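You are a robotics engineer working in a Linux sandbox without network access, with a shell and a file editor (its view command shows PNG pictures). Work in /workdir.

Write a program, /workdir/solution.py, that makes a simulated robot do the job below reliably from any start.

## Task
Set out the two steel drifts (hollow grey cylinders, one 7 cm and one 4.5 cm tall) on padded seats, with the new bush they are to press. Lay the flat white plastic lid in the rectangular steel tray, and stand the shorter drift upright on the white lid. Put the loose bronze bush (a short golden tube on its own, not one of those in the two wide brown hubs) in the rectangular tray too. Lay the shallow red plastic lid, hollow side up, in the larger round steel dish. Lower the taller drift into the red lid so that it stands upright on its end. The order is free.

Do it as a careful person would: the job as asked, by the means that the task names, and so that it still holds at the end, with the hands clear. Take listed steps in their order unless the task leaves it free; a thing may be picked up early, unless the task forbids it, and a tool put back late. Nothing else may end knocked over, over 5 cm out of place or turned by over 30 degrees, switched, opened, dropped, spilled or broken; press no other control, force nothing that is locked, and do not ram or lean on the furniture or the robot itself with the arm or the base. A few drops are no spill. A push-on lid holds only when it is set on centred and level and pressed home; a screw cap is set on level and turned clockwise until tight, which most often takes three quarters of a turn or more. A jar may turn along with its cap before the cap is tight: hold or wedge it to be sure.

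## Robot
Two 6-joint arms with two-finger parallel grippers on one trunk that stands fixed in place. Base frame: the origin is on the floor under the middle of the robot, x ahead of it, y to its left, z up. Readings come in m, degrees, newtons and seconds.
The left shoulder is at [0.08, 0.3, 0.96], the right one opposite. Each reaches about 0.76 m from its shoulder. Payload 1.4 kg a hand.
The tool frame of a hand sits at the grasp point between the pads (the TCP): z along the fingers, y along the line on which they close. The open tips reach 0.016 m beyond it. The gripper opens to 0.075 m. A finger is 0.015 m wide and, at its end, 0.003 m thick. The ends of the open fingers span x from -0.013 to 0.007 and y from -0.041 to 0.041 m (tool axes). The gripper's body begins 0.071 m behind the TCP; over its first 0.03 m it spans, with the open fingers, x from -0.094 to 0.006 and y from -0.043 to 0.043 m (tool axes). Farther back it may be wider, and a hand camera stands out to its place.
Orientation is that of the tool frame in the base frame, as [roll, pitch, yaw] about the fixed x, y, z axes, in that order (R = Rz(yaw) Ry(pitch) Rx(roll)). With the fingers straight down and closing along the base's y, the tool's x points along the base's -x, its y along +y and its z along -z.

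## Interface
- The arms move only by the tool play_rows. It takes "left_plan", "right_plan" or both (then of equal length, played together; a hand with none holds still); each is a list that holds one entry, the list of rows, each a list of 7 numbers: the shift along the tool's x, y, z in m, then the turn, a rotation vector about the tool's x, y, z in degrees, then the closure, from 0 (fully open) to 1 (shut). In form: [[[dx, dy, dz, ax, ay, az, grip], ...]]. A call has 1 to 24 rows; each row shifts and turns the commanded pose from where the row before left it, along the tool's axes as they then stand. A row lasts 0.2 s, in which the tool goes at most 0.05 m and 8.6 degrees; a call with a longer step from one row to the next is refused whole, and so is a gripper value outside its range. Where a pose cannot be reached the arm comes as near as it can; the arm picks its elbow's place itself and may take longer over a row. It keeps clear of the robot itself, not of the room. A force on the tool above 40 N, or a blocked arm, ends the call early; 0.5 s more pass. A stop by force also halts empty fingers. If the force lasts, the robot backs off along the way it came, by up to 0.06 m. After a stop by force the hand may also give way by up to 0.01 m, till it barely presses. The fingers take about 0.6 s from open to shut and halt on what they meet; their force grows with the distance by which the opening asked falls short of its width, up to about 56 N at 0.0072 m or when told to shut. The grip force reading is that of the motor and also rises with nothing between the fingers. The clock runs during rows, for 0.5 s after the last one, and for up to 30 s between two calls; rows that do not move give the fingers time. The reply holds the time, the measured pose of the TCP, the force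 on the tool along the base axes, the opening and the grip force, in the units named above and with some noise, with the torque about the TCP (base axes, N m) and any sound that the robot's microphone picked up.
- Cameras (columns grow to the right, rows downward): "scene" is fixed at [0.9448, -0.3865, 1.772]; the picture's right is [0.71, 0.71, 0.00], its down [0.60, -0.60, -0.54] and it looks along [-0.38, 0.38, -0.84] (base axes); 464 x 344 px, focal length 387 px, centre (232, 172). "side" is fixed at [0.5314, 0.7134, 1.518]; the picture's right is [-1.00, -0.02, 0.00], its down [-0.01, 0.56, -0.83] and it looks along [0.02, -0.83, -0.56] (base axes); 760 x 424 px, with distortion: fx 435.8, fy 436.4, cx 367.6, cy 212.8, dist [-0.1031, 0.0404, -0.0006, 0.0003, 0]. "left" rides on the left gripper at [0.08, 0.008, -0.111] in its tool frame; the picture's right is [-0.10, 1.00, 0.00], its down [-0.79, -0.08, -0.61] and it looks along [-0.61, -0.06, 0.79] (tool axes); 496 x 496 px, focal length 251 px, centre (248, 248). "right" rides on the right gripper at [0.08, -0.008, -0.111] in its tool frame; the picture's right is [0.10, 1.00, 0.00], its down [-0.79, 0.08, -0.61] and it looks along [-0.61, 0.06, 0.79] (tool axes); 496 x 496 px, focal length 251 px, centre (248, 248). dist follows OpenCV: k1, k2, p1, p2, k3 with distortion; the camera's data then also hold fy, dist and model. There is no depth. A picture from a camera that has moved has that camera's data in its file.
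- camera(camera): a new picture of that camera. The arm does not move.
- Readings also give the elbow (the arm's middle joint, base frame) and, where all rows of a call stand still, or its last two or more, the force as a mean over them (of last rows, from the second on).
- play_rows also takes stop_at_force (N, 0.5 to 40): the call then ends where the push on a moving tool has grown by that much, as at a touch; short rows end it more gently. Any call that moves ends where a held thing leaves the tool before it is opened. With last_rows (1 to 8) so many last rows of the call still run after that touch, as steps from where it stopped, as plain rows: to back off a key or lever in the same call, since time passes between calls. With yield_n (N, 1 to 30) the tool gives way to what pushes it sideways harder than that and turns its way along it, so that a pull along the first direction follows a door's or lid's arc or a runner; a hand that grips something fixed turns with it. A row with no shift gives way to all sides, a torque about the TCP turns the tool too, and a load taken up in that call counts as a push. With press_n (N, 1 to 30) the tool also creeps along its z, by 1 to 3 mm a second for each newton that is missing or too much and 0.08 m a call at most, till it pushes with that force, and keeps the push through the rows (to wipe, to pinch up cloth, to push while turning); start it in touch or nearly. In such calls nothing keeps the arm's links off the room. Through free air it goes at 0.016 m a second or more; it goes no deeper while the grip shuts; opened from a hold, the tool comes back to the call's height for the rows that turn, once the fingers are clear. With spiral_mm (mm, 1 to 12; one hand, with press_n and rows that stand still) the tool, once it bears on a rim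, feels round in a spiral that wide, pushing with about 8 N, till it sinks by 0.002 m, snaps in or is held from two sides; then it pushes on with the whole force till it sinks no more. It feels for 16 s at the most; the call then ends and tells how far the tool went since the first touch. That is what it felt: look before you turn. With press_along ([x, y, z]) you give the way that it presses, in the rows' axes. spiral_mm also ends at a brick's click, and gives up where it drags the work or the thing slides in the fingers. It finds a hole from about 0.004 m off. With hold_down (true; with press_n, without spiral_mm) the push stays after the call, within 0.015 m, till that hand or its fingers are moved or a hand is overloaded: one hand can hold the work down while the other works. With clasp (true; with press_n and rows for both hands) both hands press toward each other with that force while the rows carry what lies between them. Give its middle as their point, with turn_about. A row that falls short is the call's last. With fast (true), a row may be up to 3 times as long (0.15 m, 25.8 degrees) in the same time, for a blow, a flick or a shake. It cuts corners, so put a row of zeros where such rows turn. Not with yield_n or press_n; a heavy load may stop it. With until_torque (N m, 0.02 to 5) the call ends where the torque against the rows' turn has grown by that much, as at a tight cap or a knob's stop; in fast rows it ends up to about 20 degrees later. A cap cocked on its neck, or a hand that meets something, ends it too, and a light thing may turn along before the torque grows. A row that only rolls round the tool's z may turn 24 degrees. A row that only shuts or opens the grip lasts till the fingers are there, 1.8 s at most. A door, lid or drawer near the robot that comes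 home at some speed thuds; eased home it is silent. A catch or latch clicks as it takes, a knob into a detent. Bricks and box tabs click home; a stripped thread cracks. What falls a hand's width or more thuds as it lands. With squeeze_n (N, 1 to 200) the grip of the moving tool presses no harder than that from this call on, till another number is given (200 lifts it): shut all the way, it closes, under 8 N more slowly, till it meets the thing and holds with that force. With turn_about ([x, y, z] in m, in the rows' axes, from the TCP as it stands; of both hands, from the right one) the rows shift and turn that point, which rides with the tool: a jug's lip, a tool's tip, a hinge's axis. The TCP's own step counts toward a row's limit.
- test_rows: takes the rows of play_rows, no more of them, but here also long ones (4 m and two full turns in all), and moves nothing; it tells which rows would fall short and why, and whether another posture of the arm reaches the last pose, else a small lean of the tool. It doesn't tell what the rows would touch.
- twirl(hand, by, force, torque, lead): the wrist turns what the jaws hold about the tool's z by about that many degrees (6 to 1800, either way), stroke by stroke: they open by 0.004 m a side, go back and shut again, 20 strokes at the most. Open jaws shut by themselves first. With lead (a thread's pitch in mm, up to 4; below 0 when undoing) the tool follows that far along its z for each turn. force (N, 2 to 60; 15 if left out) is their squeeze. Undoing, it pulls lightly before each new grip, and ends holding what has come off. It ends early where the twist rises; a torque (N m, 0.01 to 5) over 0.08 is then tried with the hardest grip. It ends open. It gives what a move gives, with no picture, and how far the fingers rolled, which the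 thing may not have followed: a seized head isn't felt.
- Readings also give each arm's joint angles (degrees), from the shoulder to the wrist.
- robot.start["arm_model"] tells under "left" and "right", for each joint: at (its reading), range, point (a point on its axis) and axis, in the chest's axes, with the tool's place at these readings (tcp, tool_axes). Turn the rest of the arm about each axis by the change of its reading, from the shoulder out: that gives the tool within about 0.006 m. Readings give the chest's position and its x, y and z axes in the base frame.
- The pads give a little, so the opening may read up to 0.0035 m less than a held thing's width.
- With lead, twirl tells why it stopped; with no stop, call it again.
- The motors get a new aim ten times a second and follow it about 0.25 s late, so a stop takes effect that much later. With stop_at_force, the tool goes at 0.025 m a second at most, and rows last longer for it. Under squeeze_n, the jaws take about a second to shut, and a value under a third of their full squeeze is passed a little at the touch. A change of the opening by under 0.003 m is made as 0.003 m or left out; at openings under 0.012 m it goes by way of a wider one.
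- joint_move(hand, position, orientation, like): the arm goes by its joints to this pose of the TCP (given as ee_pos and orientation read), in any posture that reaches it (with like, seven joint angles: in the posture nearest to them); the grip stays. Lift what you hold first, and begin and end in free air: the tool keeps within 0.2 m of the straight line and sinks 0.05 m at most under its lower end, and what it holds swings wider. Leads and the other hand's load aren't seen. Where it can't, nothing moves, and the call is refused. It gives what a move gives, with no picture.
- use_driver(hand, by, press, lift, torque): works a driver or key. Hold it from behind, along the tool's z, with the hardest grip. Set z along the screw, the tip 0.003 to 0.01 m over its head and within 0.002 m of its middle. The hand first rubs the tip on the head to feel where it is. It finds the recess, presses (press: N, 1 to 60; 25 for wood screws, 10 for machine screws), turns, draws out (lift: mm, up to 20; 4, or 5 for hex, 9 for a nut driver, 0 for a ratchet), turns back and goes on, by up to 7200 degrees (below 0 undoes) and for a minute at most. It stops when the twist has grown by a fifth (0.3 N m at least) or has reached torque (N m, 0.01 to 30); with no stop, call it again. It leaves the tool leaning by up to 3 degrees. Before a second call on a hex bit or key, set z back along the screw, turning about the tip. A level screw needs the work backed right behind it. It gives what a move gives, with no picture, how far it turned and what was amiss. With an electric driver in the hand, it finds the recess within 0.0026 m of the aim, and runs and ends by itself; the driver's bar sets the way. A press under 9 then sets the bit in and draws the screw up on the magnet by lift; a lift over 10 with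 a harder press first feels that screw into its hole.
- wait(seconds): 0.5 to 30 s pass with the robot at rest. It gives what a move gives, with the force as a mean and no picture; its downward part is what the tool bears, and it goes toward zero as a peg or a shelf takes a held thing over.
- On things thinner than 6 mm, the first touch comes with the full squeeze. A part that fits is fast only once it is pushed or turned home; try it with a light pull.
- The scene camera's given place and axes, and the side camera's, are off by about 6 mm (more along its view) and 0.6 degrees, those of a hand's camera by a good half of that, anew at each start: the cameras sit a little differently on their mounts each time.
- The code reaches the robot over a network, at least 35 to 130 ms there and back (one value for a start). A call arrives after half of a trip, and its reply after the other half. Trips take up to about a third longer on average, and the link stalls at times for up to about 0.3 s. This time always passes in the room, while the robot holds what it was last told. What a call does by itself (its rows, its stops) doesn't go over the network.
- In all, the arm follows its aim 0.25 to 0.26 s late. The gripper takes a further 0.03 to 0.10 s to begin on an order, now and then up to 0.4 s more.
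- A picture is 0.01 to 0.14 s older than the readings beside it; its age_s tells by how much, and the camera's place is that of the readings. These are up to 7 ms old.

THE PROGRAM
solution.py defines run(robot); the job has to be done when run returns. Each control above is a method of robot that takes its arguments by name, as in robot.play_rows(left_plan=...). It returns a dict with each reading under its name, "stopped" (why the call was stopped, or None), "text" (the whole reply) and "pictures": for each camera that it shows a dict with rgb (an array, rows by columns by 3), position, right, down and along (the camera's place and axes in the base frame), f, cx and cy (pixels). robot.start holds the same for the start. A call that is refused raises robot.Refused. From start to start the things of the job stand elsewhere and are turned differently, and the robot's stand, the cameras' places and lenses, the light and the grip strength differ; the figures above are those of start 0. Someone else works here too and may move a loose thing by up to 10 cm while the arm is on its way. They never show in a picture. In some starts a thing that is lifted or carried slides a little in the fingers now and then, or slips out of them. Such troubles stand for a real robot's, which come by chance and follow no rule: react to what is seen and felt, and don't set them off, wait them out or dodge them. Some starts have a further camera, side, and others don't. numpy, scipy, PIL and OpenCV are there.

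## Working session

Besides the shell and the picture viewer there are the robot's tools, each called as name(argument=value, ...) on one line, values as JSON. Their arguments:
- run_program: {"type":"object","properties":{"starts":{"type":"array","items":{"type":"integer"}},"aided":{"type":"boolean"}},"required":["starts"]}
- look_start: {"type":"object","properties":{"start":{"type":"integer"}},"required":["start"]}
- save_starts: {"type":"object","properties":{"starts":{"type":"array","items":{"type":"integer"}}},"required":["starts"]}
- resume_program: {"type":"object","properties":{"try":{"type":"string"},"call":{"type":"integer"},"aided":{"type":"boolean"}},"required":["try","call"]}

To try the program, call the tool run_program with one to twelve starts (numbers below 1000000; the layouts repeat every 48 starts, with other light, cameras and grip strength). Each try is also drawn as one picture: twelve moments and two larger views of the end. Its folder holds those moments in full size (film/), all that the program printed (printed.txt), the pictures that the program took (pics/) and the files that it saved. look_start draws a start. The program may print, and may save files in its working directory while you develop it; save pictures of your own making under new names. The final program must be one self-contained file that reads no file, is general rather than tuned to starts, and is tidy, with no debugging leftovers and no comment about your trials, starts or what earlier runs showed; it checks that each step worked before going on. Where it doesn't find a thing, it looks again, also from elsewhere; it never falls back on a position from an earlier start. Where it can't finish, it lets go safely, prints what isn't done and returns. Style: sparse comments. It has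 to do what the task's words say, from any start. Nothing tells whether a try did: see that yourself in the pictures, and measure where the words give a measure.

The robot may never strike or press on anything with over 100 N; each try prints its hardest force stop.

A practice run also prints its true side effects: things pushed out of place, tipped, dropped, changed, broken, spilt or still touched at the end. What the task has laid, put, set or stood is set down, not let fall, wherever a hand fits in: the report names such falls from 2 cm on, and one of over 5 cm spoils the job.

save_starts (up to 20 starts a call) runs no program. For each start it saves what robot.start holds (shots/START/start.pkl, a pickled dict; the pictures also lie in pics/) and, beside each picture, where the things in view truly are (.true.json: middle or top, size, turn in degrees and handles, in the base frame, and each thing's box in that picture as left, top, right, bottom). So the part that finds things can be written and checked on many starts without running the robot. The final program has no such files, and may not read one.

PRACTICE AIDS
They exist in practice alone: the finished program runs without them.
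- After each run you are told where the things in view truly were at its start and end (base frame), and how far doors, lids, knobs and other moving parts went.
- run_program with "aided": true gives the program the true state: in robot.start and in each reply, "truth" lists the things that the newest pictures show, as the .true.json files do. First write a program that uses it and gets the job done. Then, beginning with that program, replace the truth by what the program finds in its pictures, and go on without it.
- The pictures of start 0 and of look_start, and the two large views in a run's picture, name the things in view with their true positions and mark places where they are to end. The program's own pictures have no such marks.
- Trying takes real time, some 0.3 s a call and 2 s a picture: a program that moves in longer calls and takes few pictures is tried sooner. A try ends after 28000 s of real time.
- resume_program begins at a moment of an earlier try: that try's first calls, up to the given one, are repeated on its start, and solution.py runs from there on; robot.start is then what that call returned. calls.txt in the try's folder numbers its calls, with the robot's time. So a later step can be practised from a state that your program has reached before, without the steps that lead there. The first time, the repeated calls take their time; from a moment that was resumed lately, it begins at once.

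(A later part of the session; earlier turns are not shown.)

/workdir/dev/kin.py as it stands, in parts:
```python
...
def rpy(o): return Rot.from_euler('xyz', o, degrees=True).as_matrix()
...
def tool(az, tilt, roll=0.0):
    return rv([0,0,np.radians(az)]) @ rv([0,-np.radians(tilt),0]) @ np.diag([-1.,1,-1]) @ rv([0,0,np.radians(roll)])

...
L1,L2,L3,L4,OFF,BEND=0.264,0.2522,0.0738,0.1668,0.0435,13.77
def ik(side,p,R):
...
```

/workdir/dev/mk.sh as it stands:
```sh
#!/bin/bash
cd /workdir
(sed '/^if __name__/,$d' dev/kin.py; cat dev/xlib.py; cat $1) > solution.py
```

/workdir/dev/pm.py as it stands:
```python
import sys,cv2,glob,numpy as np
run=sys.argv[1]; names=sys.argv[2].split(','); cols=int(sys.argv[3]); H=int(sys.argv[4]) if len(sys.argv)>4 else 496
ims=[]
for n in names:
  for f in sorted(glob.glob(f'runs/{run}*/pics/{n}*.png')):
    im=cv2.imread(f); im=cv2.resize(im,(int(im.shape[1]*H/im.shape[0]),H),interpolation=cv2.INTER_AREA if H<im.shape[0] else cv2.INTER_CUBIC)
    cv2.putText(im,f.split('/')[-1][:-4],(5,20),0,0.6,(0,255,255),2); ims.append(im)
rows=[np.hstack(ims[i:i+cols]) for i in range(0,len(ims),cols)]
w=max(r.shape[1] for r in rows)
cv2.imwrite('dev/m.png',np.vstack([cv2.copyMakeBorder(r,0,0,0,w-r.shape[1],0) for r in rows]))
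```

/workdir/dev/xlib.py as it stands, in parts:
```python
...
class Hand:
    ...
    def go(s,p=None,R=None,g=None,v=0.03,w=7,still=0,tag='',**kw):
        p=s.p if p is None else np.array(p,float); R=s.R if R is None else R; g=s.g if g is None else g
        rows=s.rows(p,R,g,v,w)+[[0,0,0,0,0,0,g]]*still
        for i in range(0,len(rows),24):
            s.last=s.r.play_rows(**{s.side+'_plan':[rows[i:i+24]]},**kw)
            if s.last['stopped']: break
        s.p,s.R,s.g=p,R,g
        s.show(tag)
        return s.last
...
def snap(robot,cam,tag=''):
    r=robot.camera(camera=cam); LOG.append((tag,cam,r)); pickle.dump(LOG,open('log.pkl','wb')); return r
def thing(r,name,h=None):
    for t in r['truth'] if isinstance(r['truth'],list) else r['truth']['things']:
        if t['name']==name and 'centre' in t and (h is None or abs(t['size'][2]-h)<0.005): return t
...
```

View /workdir/dev/m.png

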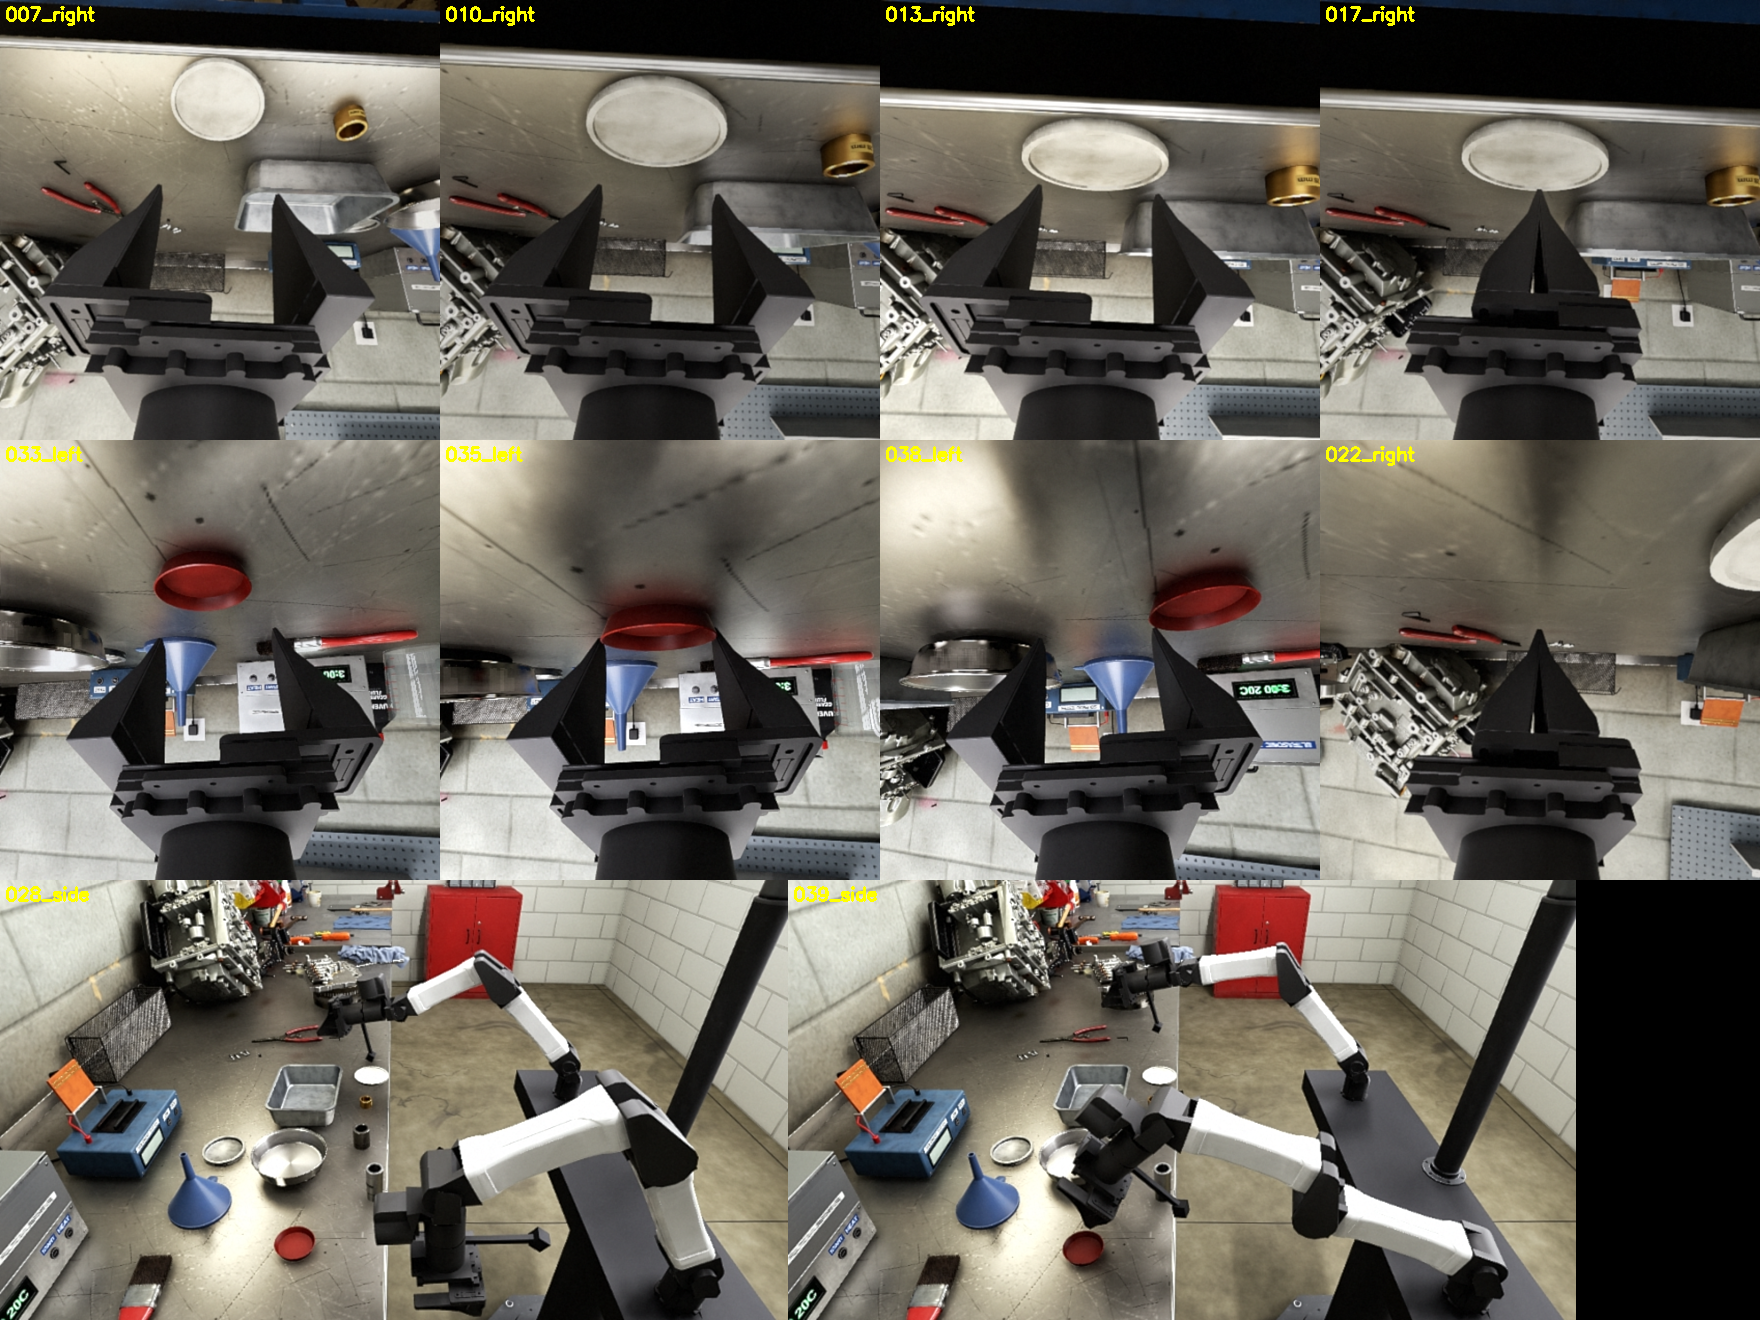

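```bash
cd /workdir; cat runs/004_start0/pics/03{3,5,8}_left.json; cat > dev/t.py <<'E'
import pickle,cv2,numpy as np,sys
sys.path.insert(0,'dev')
from kin import *
L=pickle.load(open('runs/004_start0/log.pkl','rb'))
print(L[-1][2].keys(), L[-1][2]['left_ee_pos'],L[-1][2]['left_joint angles'],L[-1][2]['left_orientation'])
def proj(p,X):
    d=np.atleast_2d(X)-p['position']; x=d@p['right']/(d@p['along']); y=d@p['down']/(d@p['along'])
    if 'dist' in p:
        r2=x*x+y*y; k=1+p['dist'][0]*r2+p['dist'][1]*r2*r2; x=x*k;y=y*k
    return np.c_[p['cx']+p['f']*x,p['cy']+p['f']*y]
out=[]
for t,c,r in L:
    p=r['pictures'][c]; im=cv2.resize(p['rgb'][:,:,::-1],None,fx=2,fy=2)
    a=np.linspace(0,6.3,40)
    for (x,y,z,rad) in [(.582,-.313,.905,.0445),(.685,.243,.912,.034),(.687,.234,.912,.034),(.73,.04,.942,.074),(.59,-.18,.92,.014)]:
        X=np.c_[x+rad*np.cos(a),y+rad*np.sin(a),z+0*a]
        if ((X-p['position'])@p['along']).min()>0.02:
            for u in proj(p,X): cv2.circle(im,tuple(np.int32(u*2)),2,(0,255,0),-1)
    for s in('left','right'):
        if c in(s,'side','scene'):
            P=np.array(r[s+'_ee_pos']);R=rpy(r[s+'_orientation']);g=r[s+'_finger_gap']/2
            for u in proj(p,[P+R@[0,g,.016],P+R@[0,-g,.016],P]+([P+R@[.08,0,-.111]] if c!=s else [])): cv2.circle(im,tuple(np.int32(u*2)),4,(0,255,255),-1)
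    out.append(im)
sel=[out[i] for i in (0,2,8,9,10)]
sel=[cv2.resize(i,(600,600)) for i in sel]+[cv2.resize(out[11][250:848,400:1000],(600,600))]
cv2.imwrite('dev/m.png',np.vstack([np.hstack(sel[:3]),np.hstack(sel[3:])]))
E
python3 dev/t.py
```

```text
{"position": [0.5497, 0.2571, 0.9958], "right": [0.1617, 0.9842, 0.0727], "down": [0.0286, -0.0783, 0.9965], "along": [0.9864, -0.1591, -0.0408], "f": 251.2, "cx": 248.0, "cy": 248.0, "age_s": 0.033}{"position": [0.5589, 0.2547, 0.947], "right": [0.1608, 0.9841, 0.0751], "down": [0.0049, -0.0768, 0.997], "along": [0.987, -0.1599, -0.0171], "f": 251.2, "cx": 248.0, "cy": 248.0, "age_s": 0.051}{"position": [0.5547, 0.2002, 1.007], "right": [0.261, 0.9624, 0.0754], "down": [-0.007, -0.0762, 0.997], "along": [0.9653, -0.2607, -0.0132], "f": 251.2, "cx": 248.0, "cy": 248.0, "age_s": 0.044}Traceback (most recent call last):
  File "/workdir/dev/t.py", line 5, in <module>
    print(L[-1][2].keys(), L[-1][2]['left_ee_pos'],L[-1][2]['left_joint angles'],L[-1][2]['left_orientation'])
                           ~~~~~~~~^^^^^^^^^^^^^^^
KeyError: 'left_ee_pos'
```

View /workdir/dev/m.png

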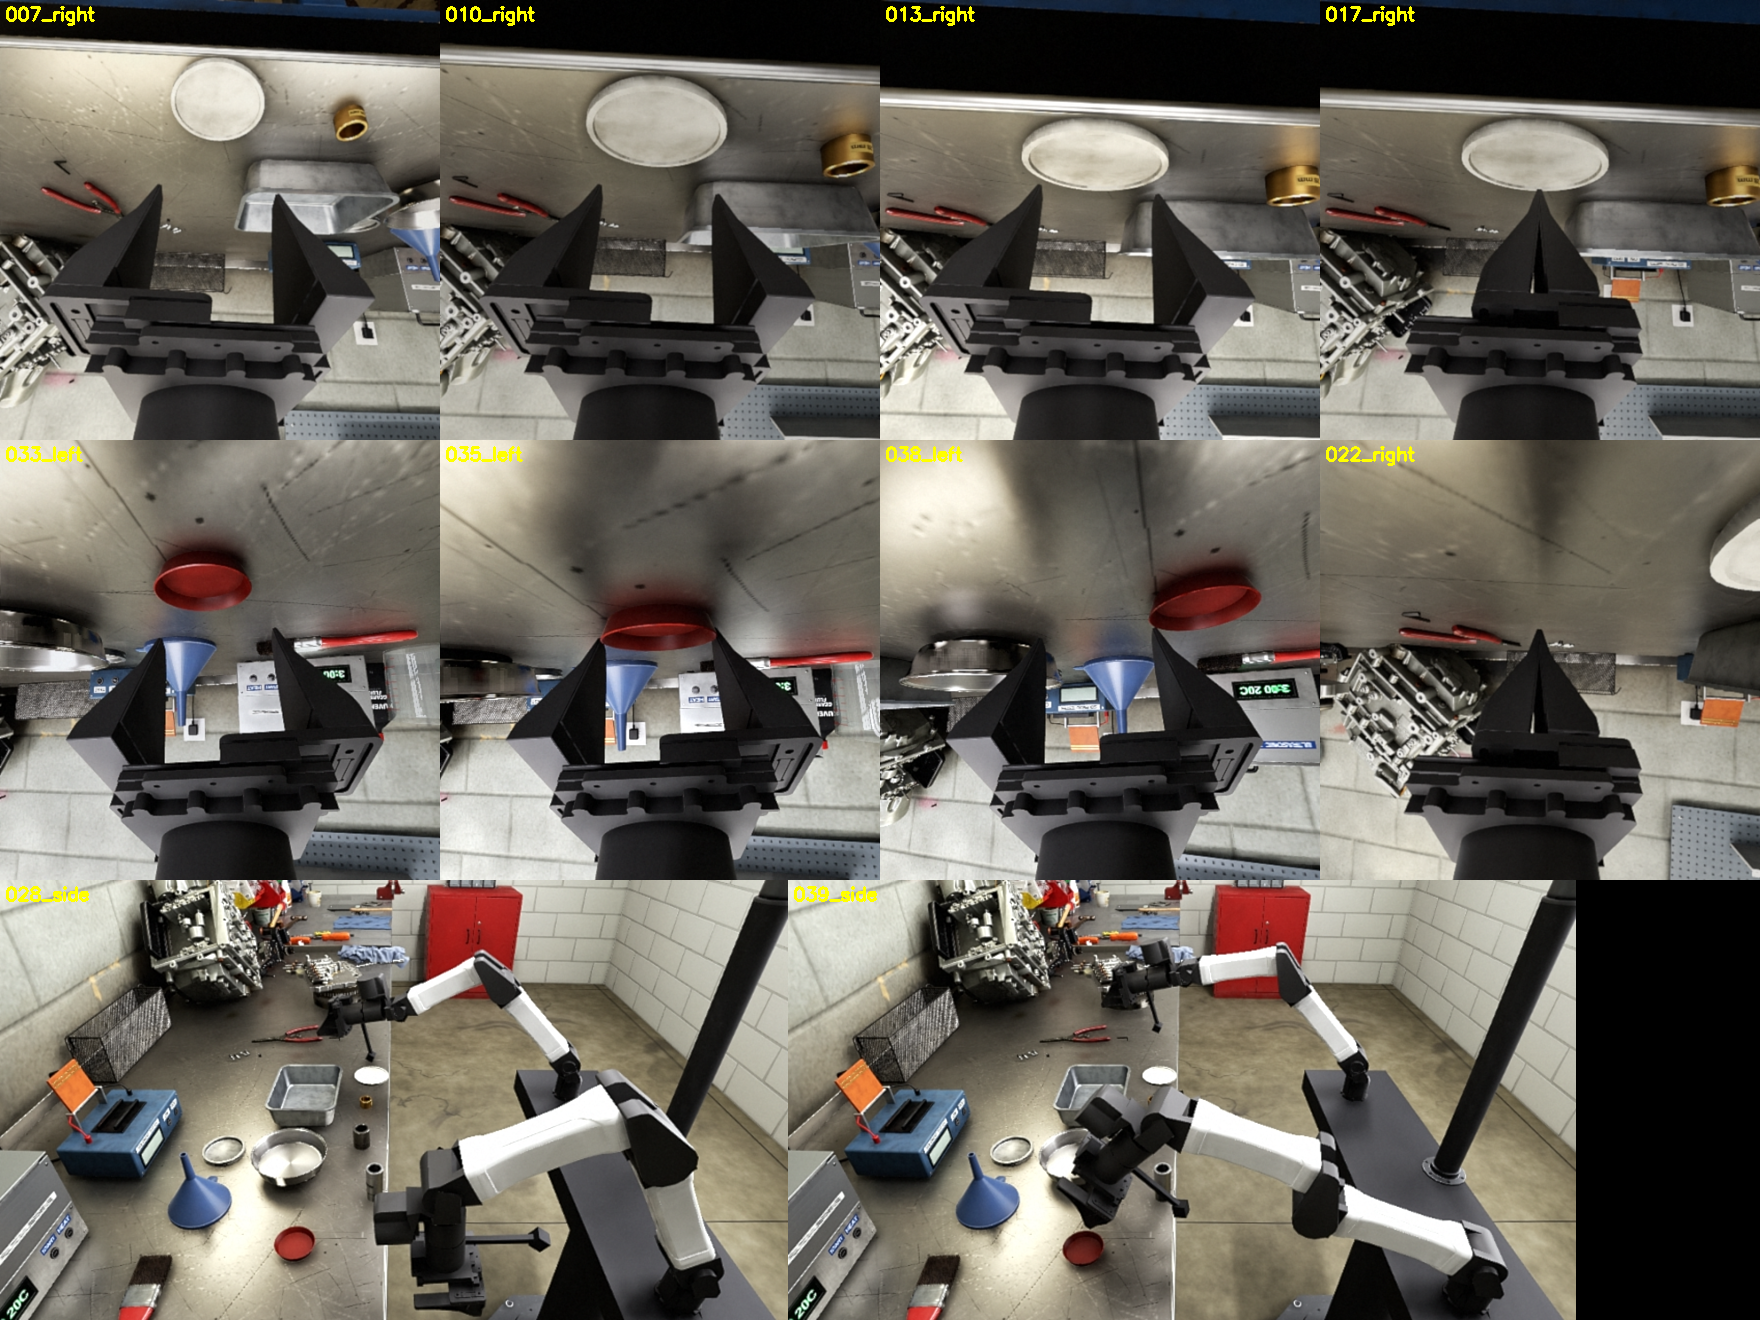

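```bash
cd /workdir; cat > dev/t.py <<'E'
import pickle,cv2,numpy as np,sys
sys.path.insert(0,'dev')
from kin import *
L=pickle.load(open('runs/004_start0/log.pkl','rb'))
print(L[-1][2].keys())
S=pickle.load(open('shots/0/start.pkl','rb'))
mount={}
for s in('left','right'):
    p=S['pictures'][s]; R=rpy(S[s+'_orientation']); C=np.c_[p['right'],p['down'],p['along']]
    mount[s]=(R.T@(p['position']-S[s+'_ee_pos']),R.T@C); print(mount[s])
def proj(p,X):
    d=np.atleast_2d(X)-p['position']; x=d@p['right']/(d@p['along']); y=d@p['down']/(d@p['along'])
    if 'dist' in p:
        r2=x*x+y*y; k=1+p['dist'][0]*r2+p['dist'][1]*r2*r2; x=x*k;y=y*k
    return np.c_[p['cx']+p['f']*x,p['cy']+p['f']*y]
out=[]
for t,c,r in L:
    p=r['pictures'][c]; im=cv2.resize(p['rgb'][:,:,::-1],None,fx=2,fy=2)
    a=np.linspace(0,6.3,40)
    for (x,y,z,rad) in [(.582,-.313,.905,.0445),(.687,.234,.912,.034),(.73,.04,.942,.074),(.59,-.18,.92,.014)]:
        X=np.c_[x+rad*np.cos(a),y+rad*np.sin(a),z+0*a]
        if ((X-p['position'])@p['along']).min()>0.02:
            for u in proj(p,X): cv2.circle(im,tuple(np.int32(u*2)),2,(0,255,0),-1)
    if c in mount:
        R=np.c_[p['right'],p['down'],p['along']]@mount[c][1].T; P=p['position']-R@mount[c][0]
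    g=0.0375
    for u in proj(p,[P+R@[0,g,.016],P+R@[0,-g,.016],P]+([P+R@[.08,0,-.111]] if c not in mount else [])): cv2.circle(im,tuple(np.int32(u*2)),4,(0,255,255),-1)
    out.append(im)
sel=[out[i] for i in (0,2,8,9,10)]
sel=[cv2.resize(i,(500,500)) for i in sel]+[cv2.resize(out[11][250:848,400:1000],(500,500))]
cv2.imwrite('dev/m.png',np.vstack([np.hstack(sel[:3]),np.hstack(sel[3:])]))
E
rm dev/m.png; python3 dev/t.py
```

```text
dict_keys(['stopped', 'text', 'taken', 'truth', 'pictures'])
(array([ 0.08080344,  0.00685191, -0.11127895]), array([[-0.0962818 , -0.78732929, -0.60894721],
       [ 0.99536195, -0.07707206, -0.05788822],
       [-0.00136506, -0.61168477,  0.79107273]]))
(array([ 0.08109221, -0.00723146, -0.1101118 ]), array([[ 0.09751434, -0.78663101, -0.60957963],
       [ 0.9952325 ,  0.07637897,  0.06078363],
       [-0.00118187, -0.61265557,  0.79038089]]))
```

View /workdir/dev/m.png

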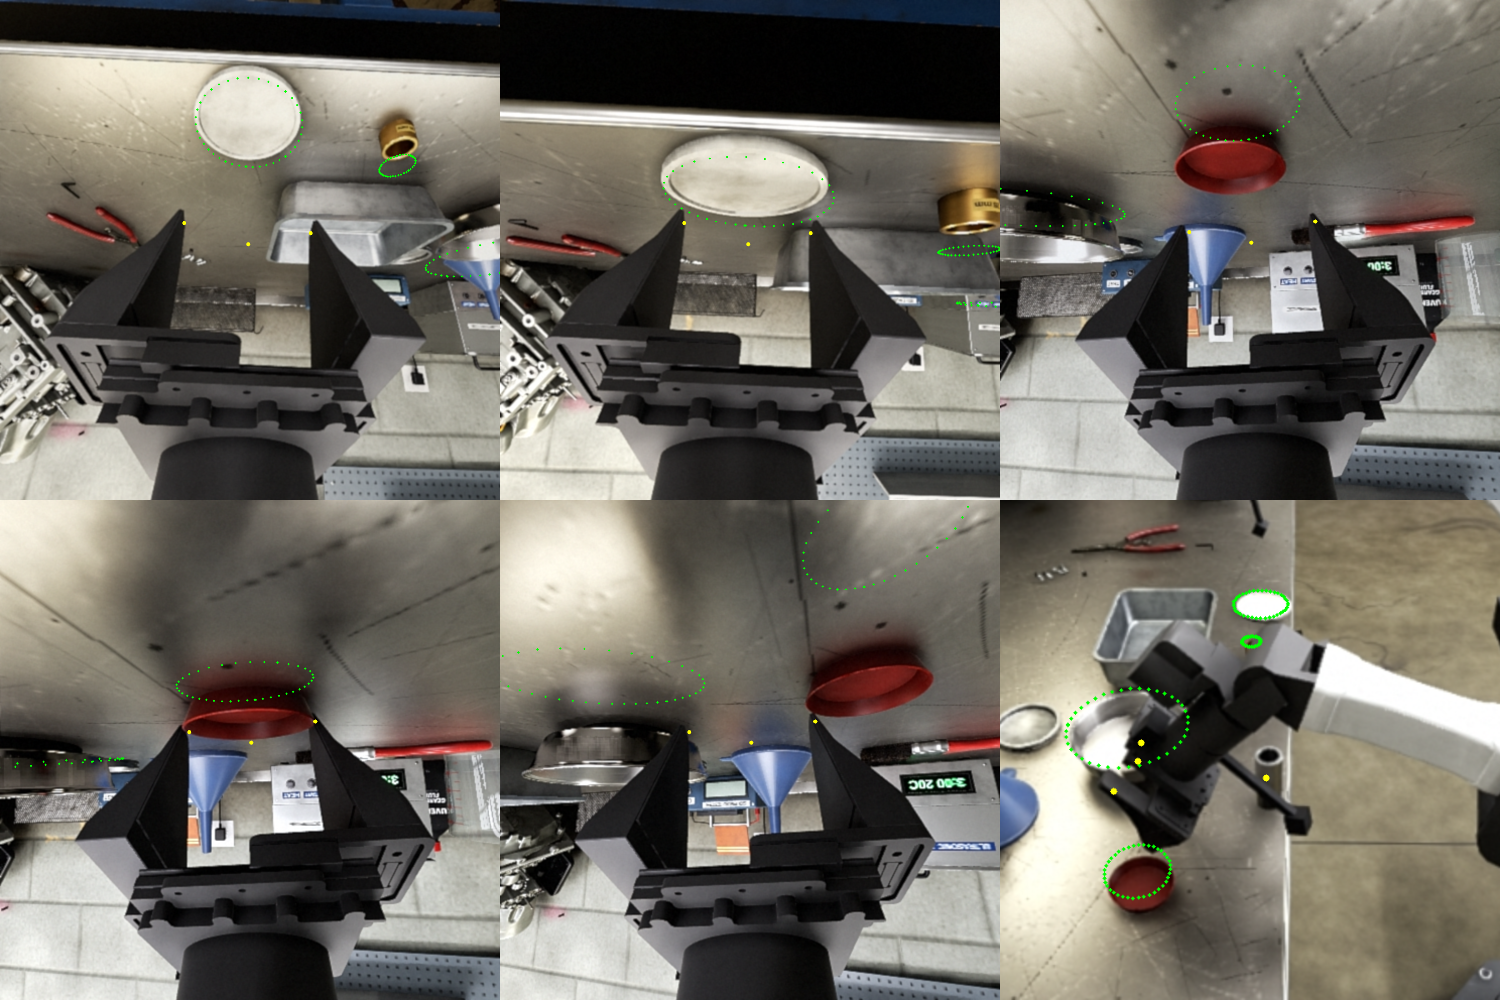

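```bash
cd /workdir; cat > dev/t.py <<'E'
import pickle
L=pickle.load(open('runs/004_start0/log.pkl','rb'))
for i in (0,8,10):
    t,c,r=L[i]; print(c,r['taken'])
    for t in r['truth']: print('  ',t['name'],t.get('centre'),t.get('size'),t.get('box'))
E
python3 dev/t.py; tail -8 runs/004_start0/printed.txt | cut -c1-200; ls runs/004_start0/film
```

```text
right 
   tub lid [0.582, -0.313, 0.902] [0.089, 0.089, 0.005] None
   steel parts tray None [0.16, 0.12] None
   bush drift [0.591, -0.034, 0.922] [0.036, 0.036, 0.045] None
   spare bronze bush [0.59, -0.18, 0.91] [0.028, 0.028, 0.02] None
   red lid [0.687, 0.234, 0.906] [0.068, 0.068, 0.012] None
   dish None [0.094, 0.094] None
   bush drift [0.558, 0.115, 0.935] [0.032, 0.032, 0.07] None
   red lid None [0.044, 0.044] None
   steel parts tray [0.73, -0.18, 0.928] [0.19, 0.15, 0.056] None
   hex key [0.704, -0.534, 0.902] [0.034, 0.02, 0.004] None
   ring pliers [0.844, -0.528, 0.906] [0.047, 0.222, 0.015] None
   pliers handle [0.831, -0.576, 0.906] None None
   steel parts dish [0.73, 0.04, 0.921] [0.15, 0.146, 0.042] None
left 
   tub lid [0.582, -0.313, 0.902] [0.089, 0.089, 0.005] None
   steel parts tray None [0.16, 0.12] None
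   bush drift [0.591, -0.034, 0.922] [0.036, 0.036, 0.045] None
   spare bronze bush [0.59, -0.18, 0.91] [0.028, 0.028, 0.02] None
   red lid [0.687, 0.234, 0.906] [0.068, 0.068, 0.012] None
   dish None [0.094, 0.094] None
   bush drift [0.558, 0.115, 0.935] [0.032, 0.032, 0.07] None
   red lid None [0.044, 0.044] None
   hex key [0.704, -0.534, 0.902] [0.034, 0.02, 0.004] None
   ring pliers [0.844, -0.528, 0.906] [0.047, 0.222, 0.015] None
   steel parts dish [0.73, 0.04, 0.921] [0.15, 0.146, 0.042] None
   funnel [0.88, 0.14, 0.962] [0.135, 0.115, 0.125] None
   pliers handle [0.831, -0.576, 0.906] None None
   paint brush [0.9, 0.38, 0.908] [0.22, 0.051, 0.017] None
   valve body bolt [0.951, -0.44, 0.904] [0.027, 0.008, 0.008] None
   steel parts tray [0.73, -0.18, 0.928] [0.19, 0.15, 0.056] None
left 
   tub lid [0.582, -0.313, 0.902] [0.089, 0.089, 0.005] None
   steel parts tray None [0.16, 0.12] None
   bush drift [0.591, -0.034, 0.922] [0.036, 0.036, 0.045] None
   spare bronze bush [0.59, -0.18, 0.91] [0.028, 0.028, 0.02] None
   red lid [0.685, 0.243, 0.906] [0.068, 0.068, 0.012] None
   dish None [0.094, 0.094] None
   bush drift [0.558, 0.115, 0.935] [0.032, 0.032, 0.07] None
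   red lid None [0.044, 0.044] None
   steel parts dish [0.73, 0.04, 0.921] [0.15, 0.146, 0.042] None
   hex key [0.704, -0.534, 0.902] [0.034, 0.02, 0.004] None
   ring pliers [0.844, -0.528, 0.906] [0.047, 0.222, 0.015] None
   funnel [0.88, 0.14, 0.962] [0.135, 0.115, 0.125] None
   pliers handle [0.831, -0.576, 0.906] None None
   valve body bolt [0.951, -0.44, 0.904] [0.027, 0.008, 0.008] None
   servo cover [0.88, 0.0, 0.906] [0.09, 0.09, 0.012] None
   steel parts tray [0.73, -0.18, 0.928] [0.19, 0.15, 0.056] None
chest axes: [[1.0, 0.0, 0.0001], [0.0, 1.0, 0.0], [-0.0001, 0.0, 1.0]]
stopped in row 15 (right hand): the force on the tool changed by as much as was asked; the commanded pose now lies on the row's line, as far along as the tool got
up t=27.3 r cmd [ 0.729  -0.4236  1.0656] err mm [  3.   -1.1 -16.1] deg [ 0.2  1.9 -0.4] F [-1.1, 0.4, -2.1] gap 0.0 42.8  
up t=29.1 l cmd [0.3777 0.2982 1.0354] err mm [ 19.6  -0.7 -24.9] deg [-0.  -3.4 -0.1] F [-0.2, -0.1, -5.3] gap 0.0751 0.0  
above t=31.9 l cmd [0.687 0.234 1.   ] err mm [ -1.7   2.5 -13.1] deg [-0.2 -0.2  0.2] F [-14.6, 1.8, -5.7] gap 0.0751 0.0  
above t=33.1 l cmd [0.687 0.234 0.95 ] err mm [  6.1  -0.1 -13.5] deg [-0.2 -0.7  0.2] F [13.3, -1.4, 3.9] gap 0.0749 0.0  
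above t=34.7 l cmd [0.687 0.234 1.06 ] err mm [2.8 0.5 1.2] deg [-0.2 -2.3  0.2] F [-5.7, 0.2, -2.1] gap 0.0751 0.1  
above t=36.1 l cmd [0.7  0.05 1.06] err mm [-11.7 115.2 -54.8] deg [2.1 7.4 9.2] F [-3.0, 0.4, -4.1] gap 0.0751 0.1 stopped in row 5 (left hand): the force on the tool passed its limit at 40 N (the re
00_0s.png
01_5s.png
02_5s.png
03_11s.png
04_11s.png
05_17s.png
06_17s.png
07_26s.png
08_32s.png
09_36s.png
10_36s.png
11_37s.png
```

```bash
cd /workdir
sed -i "s/r=robot.camera(camera=cam); LOG.append((tag,cam,r))/r=robot.camera(camera=cam); r['rd']=dict(LAST); LOG.append((tag,cam,r))/; s/^LOG=\[\]/LOG=[]; LAST={}/; s/            if s.last\['stopped'\]: break/            LAST.update({k:v for k,v in s.last.items() if k not in ('pictures','text','truth')})\n            if s.last['stopped']: break/" dev/xlib.py
sed -i '$d' dev/xlib.py; cat >> dev/xlib.py <<'E'
def azim(side,p): return np.degrees(np.arctan2(p[1]-(0.3 if side=='left' else -0.3),p[0]-0.06))
def at(side,az,r,z): return np.array([0.06+r*np.cos(np.radians(az)),(0.3 if side=='left' else -0.3)+r*np.sin(np.radians(az)),z])
def r_for(side,az,z,R,elbow):
    for r in np.arange(0.8,0.2,-0.001):
        if ik(side,at(side,az,r,z),R)[0][3]-BEND>=elbow: return r
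E
cat > dev/e2.py <<'E'
def run(robot):
    for side,name in(('left','steel parts dish'),('right','steel parts tray')):
        h=Hand(robot,side); p0,R0=h.p.copy(),h.R.copy()
        t=thing(robot.start,name); az=azim(side,t['centre'])
        h.go(h.p+[-0.04,0,0.2],tag='up')
        for tilt,z,els in((40,1.06,(80,55,40)),(60,1.09,(80,60,45,35,27,20))):
            R=tool(az,tilt)
            for e in els:
                h.go(at(side,az,r_for(side,az,z,R,e),z),R,tag=f'e{e}',still=2); snap(robot,side)
            if tilt==60: snap(robot,'side')
            h.go(at(side,az,r_for(side,az,z,R,80),z),R,tag='back')
        h.go(p0+[-0.04,0,0.2],R0)
E
dev/mk.sh dev/e2.py
```

```text
(no output)
```

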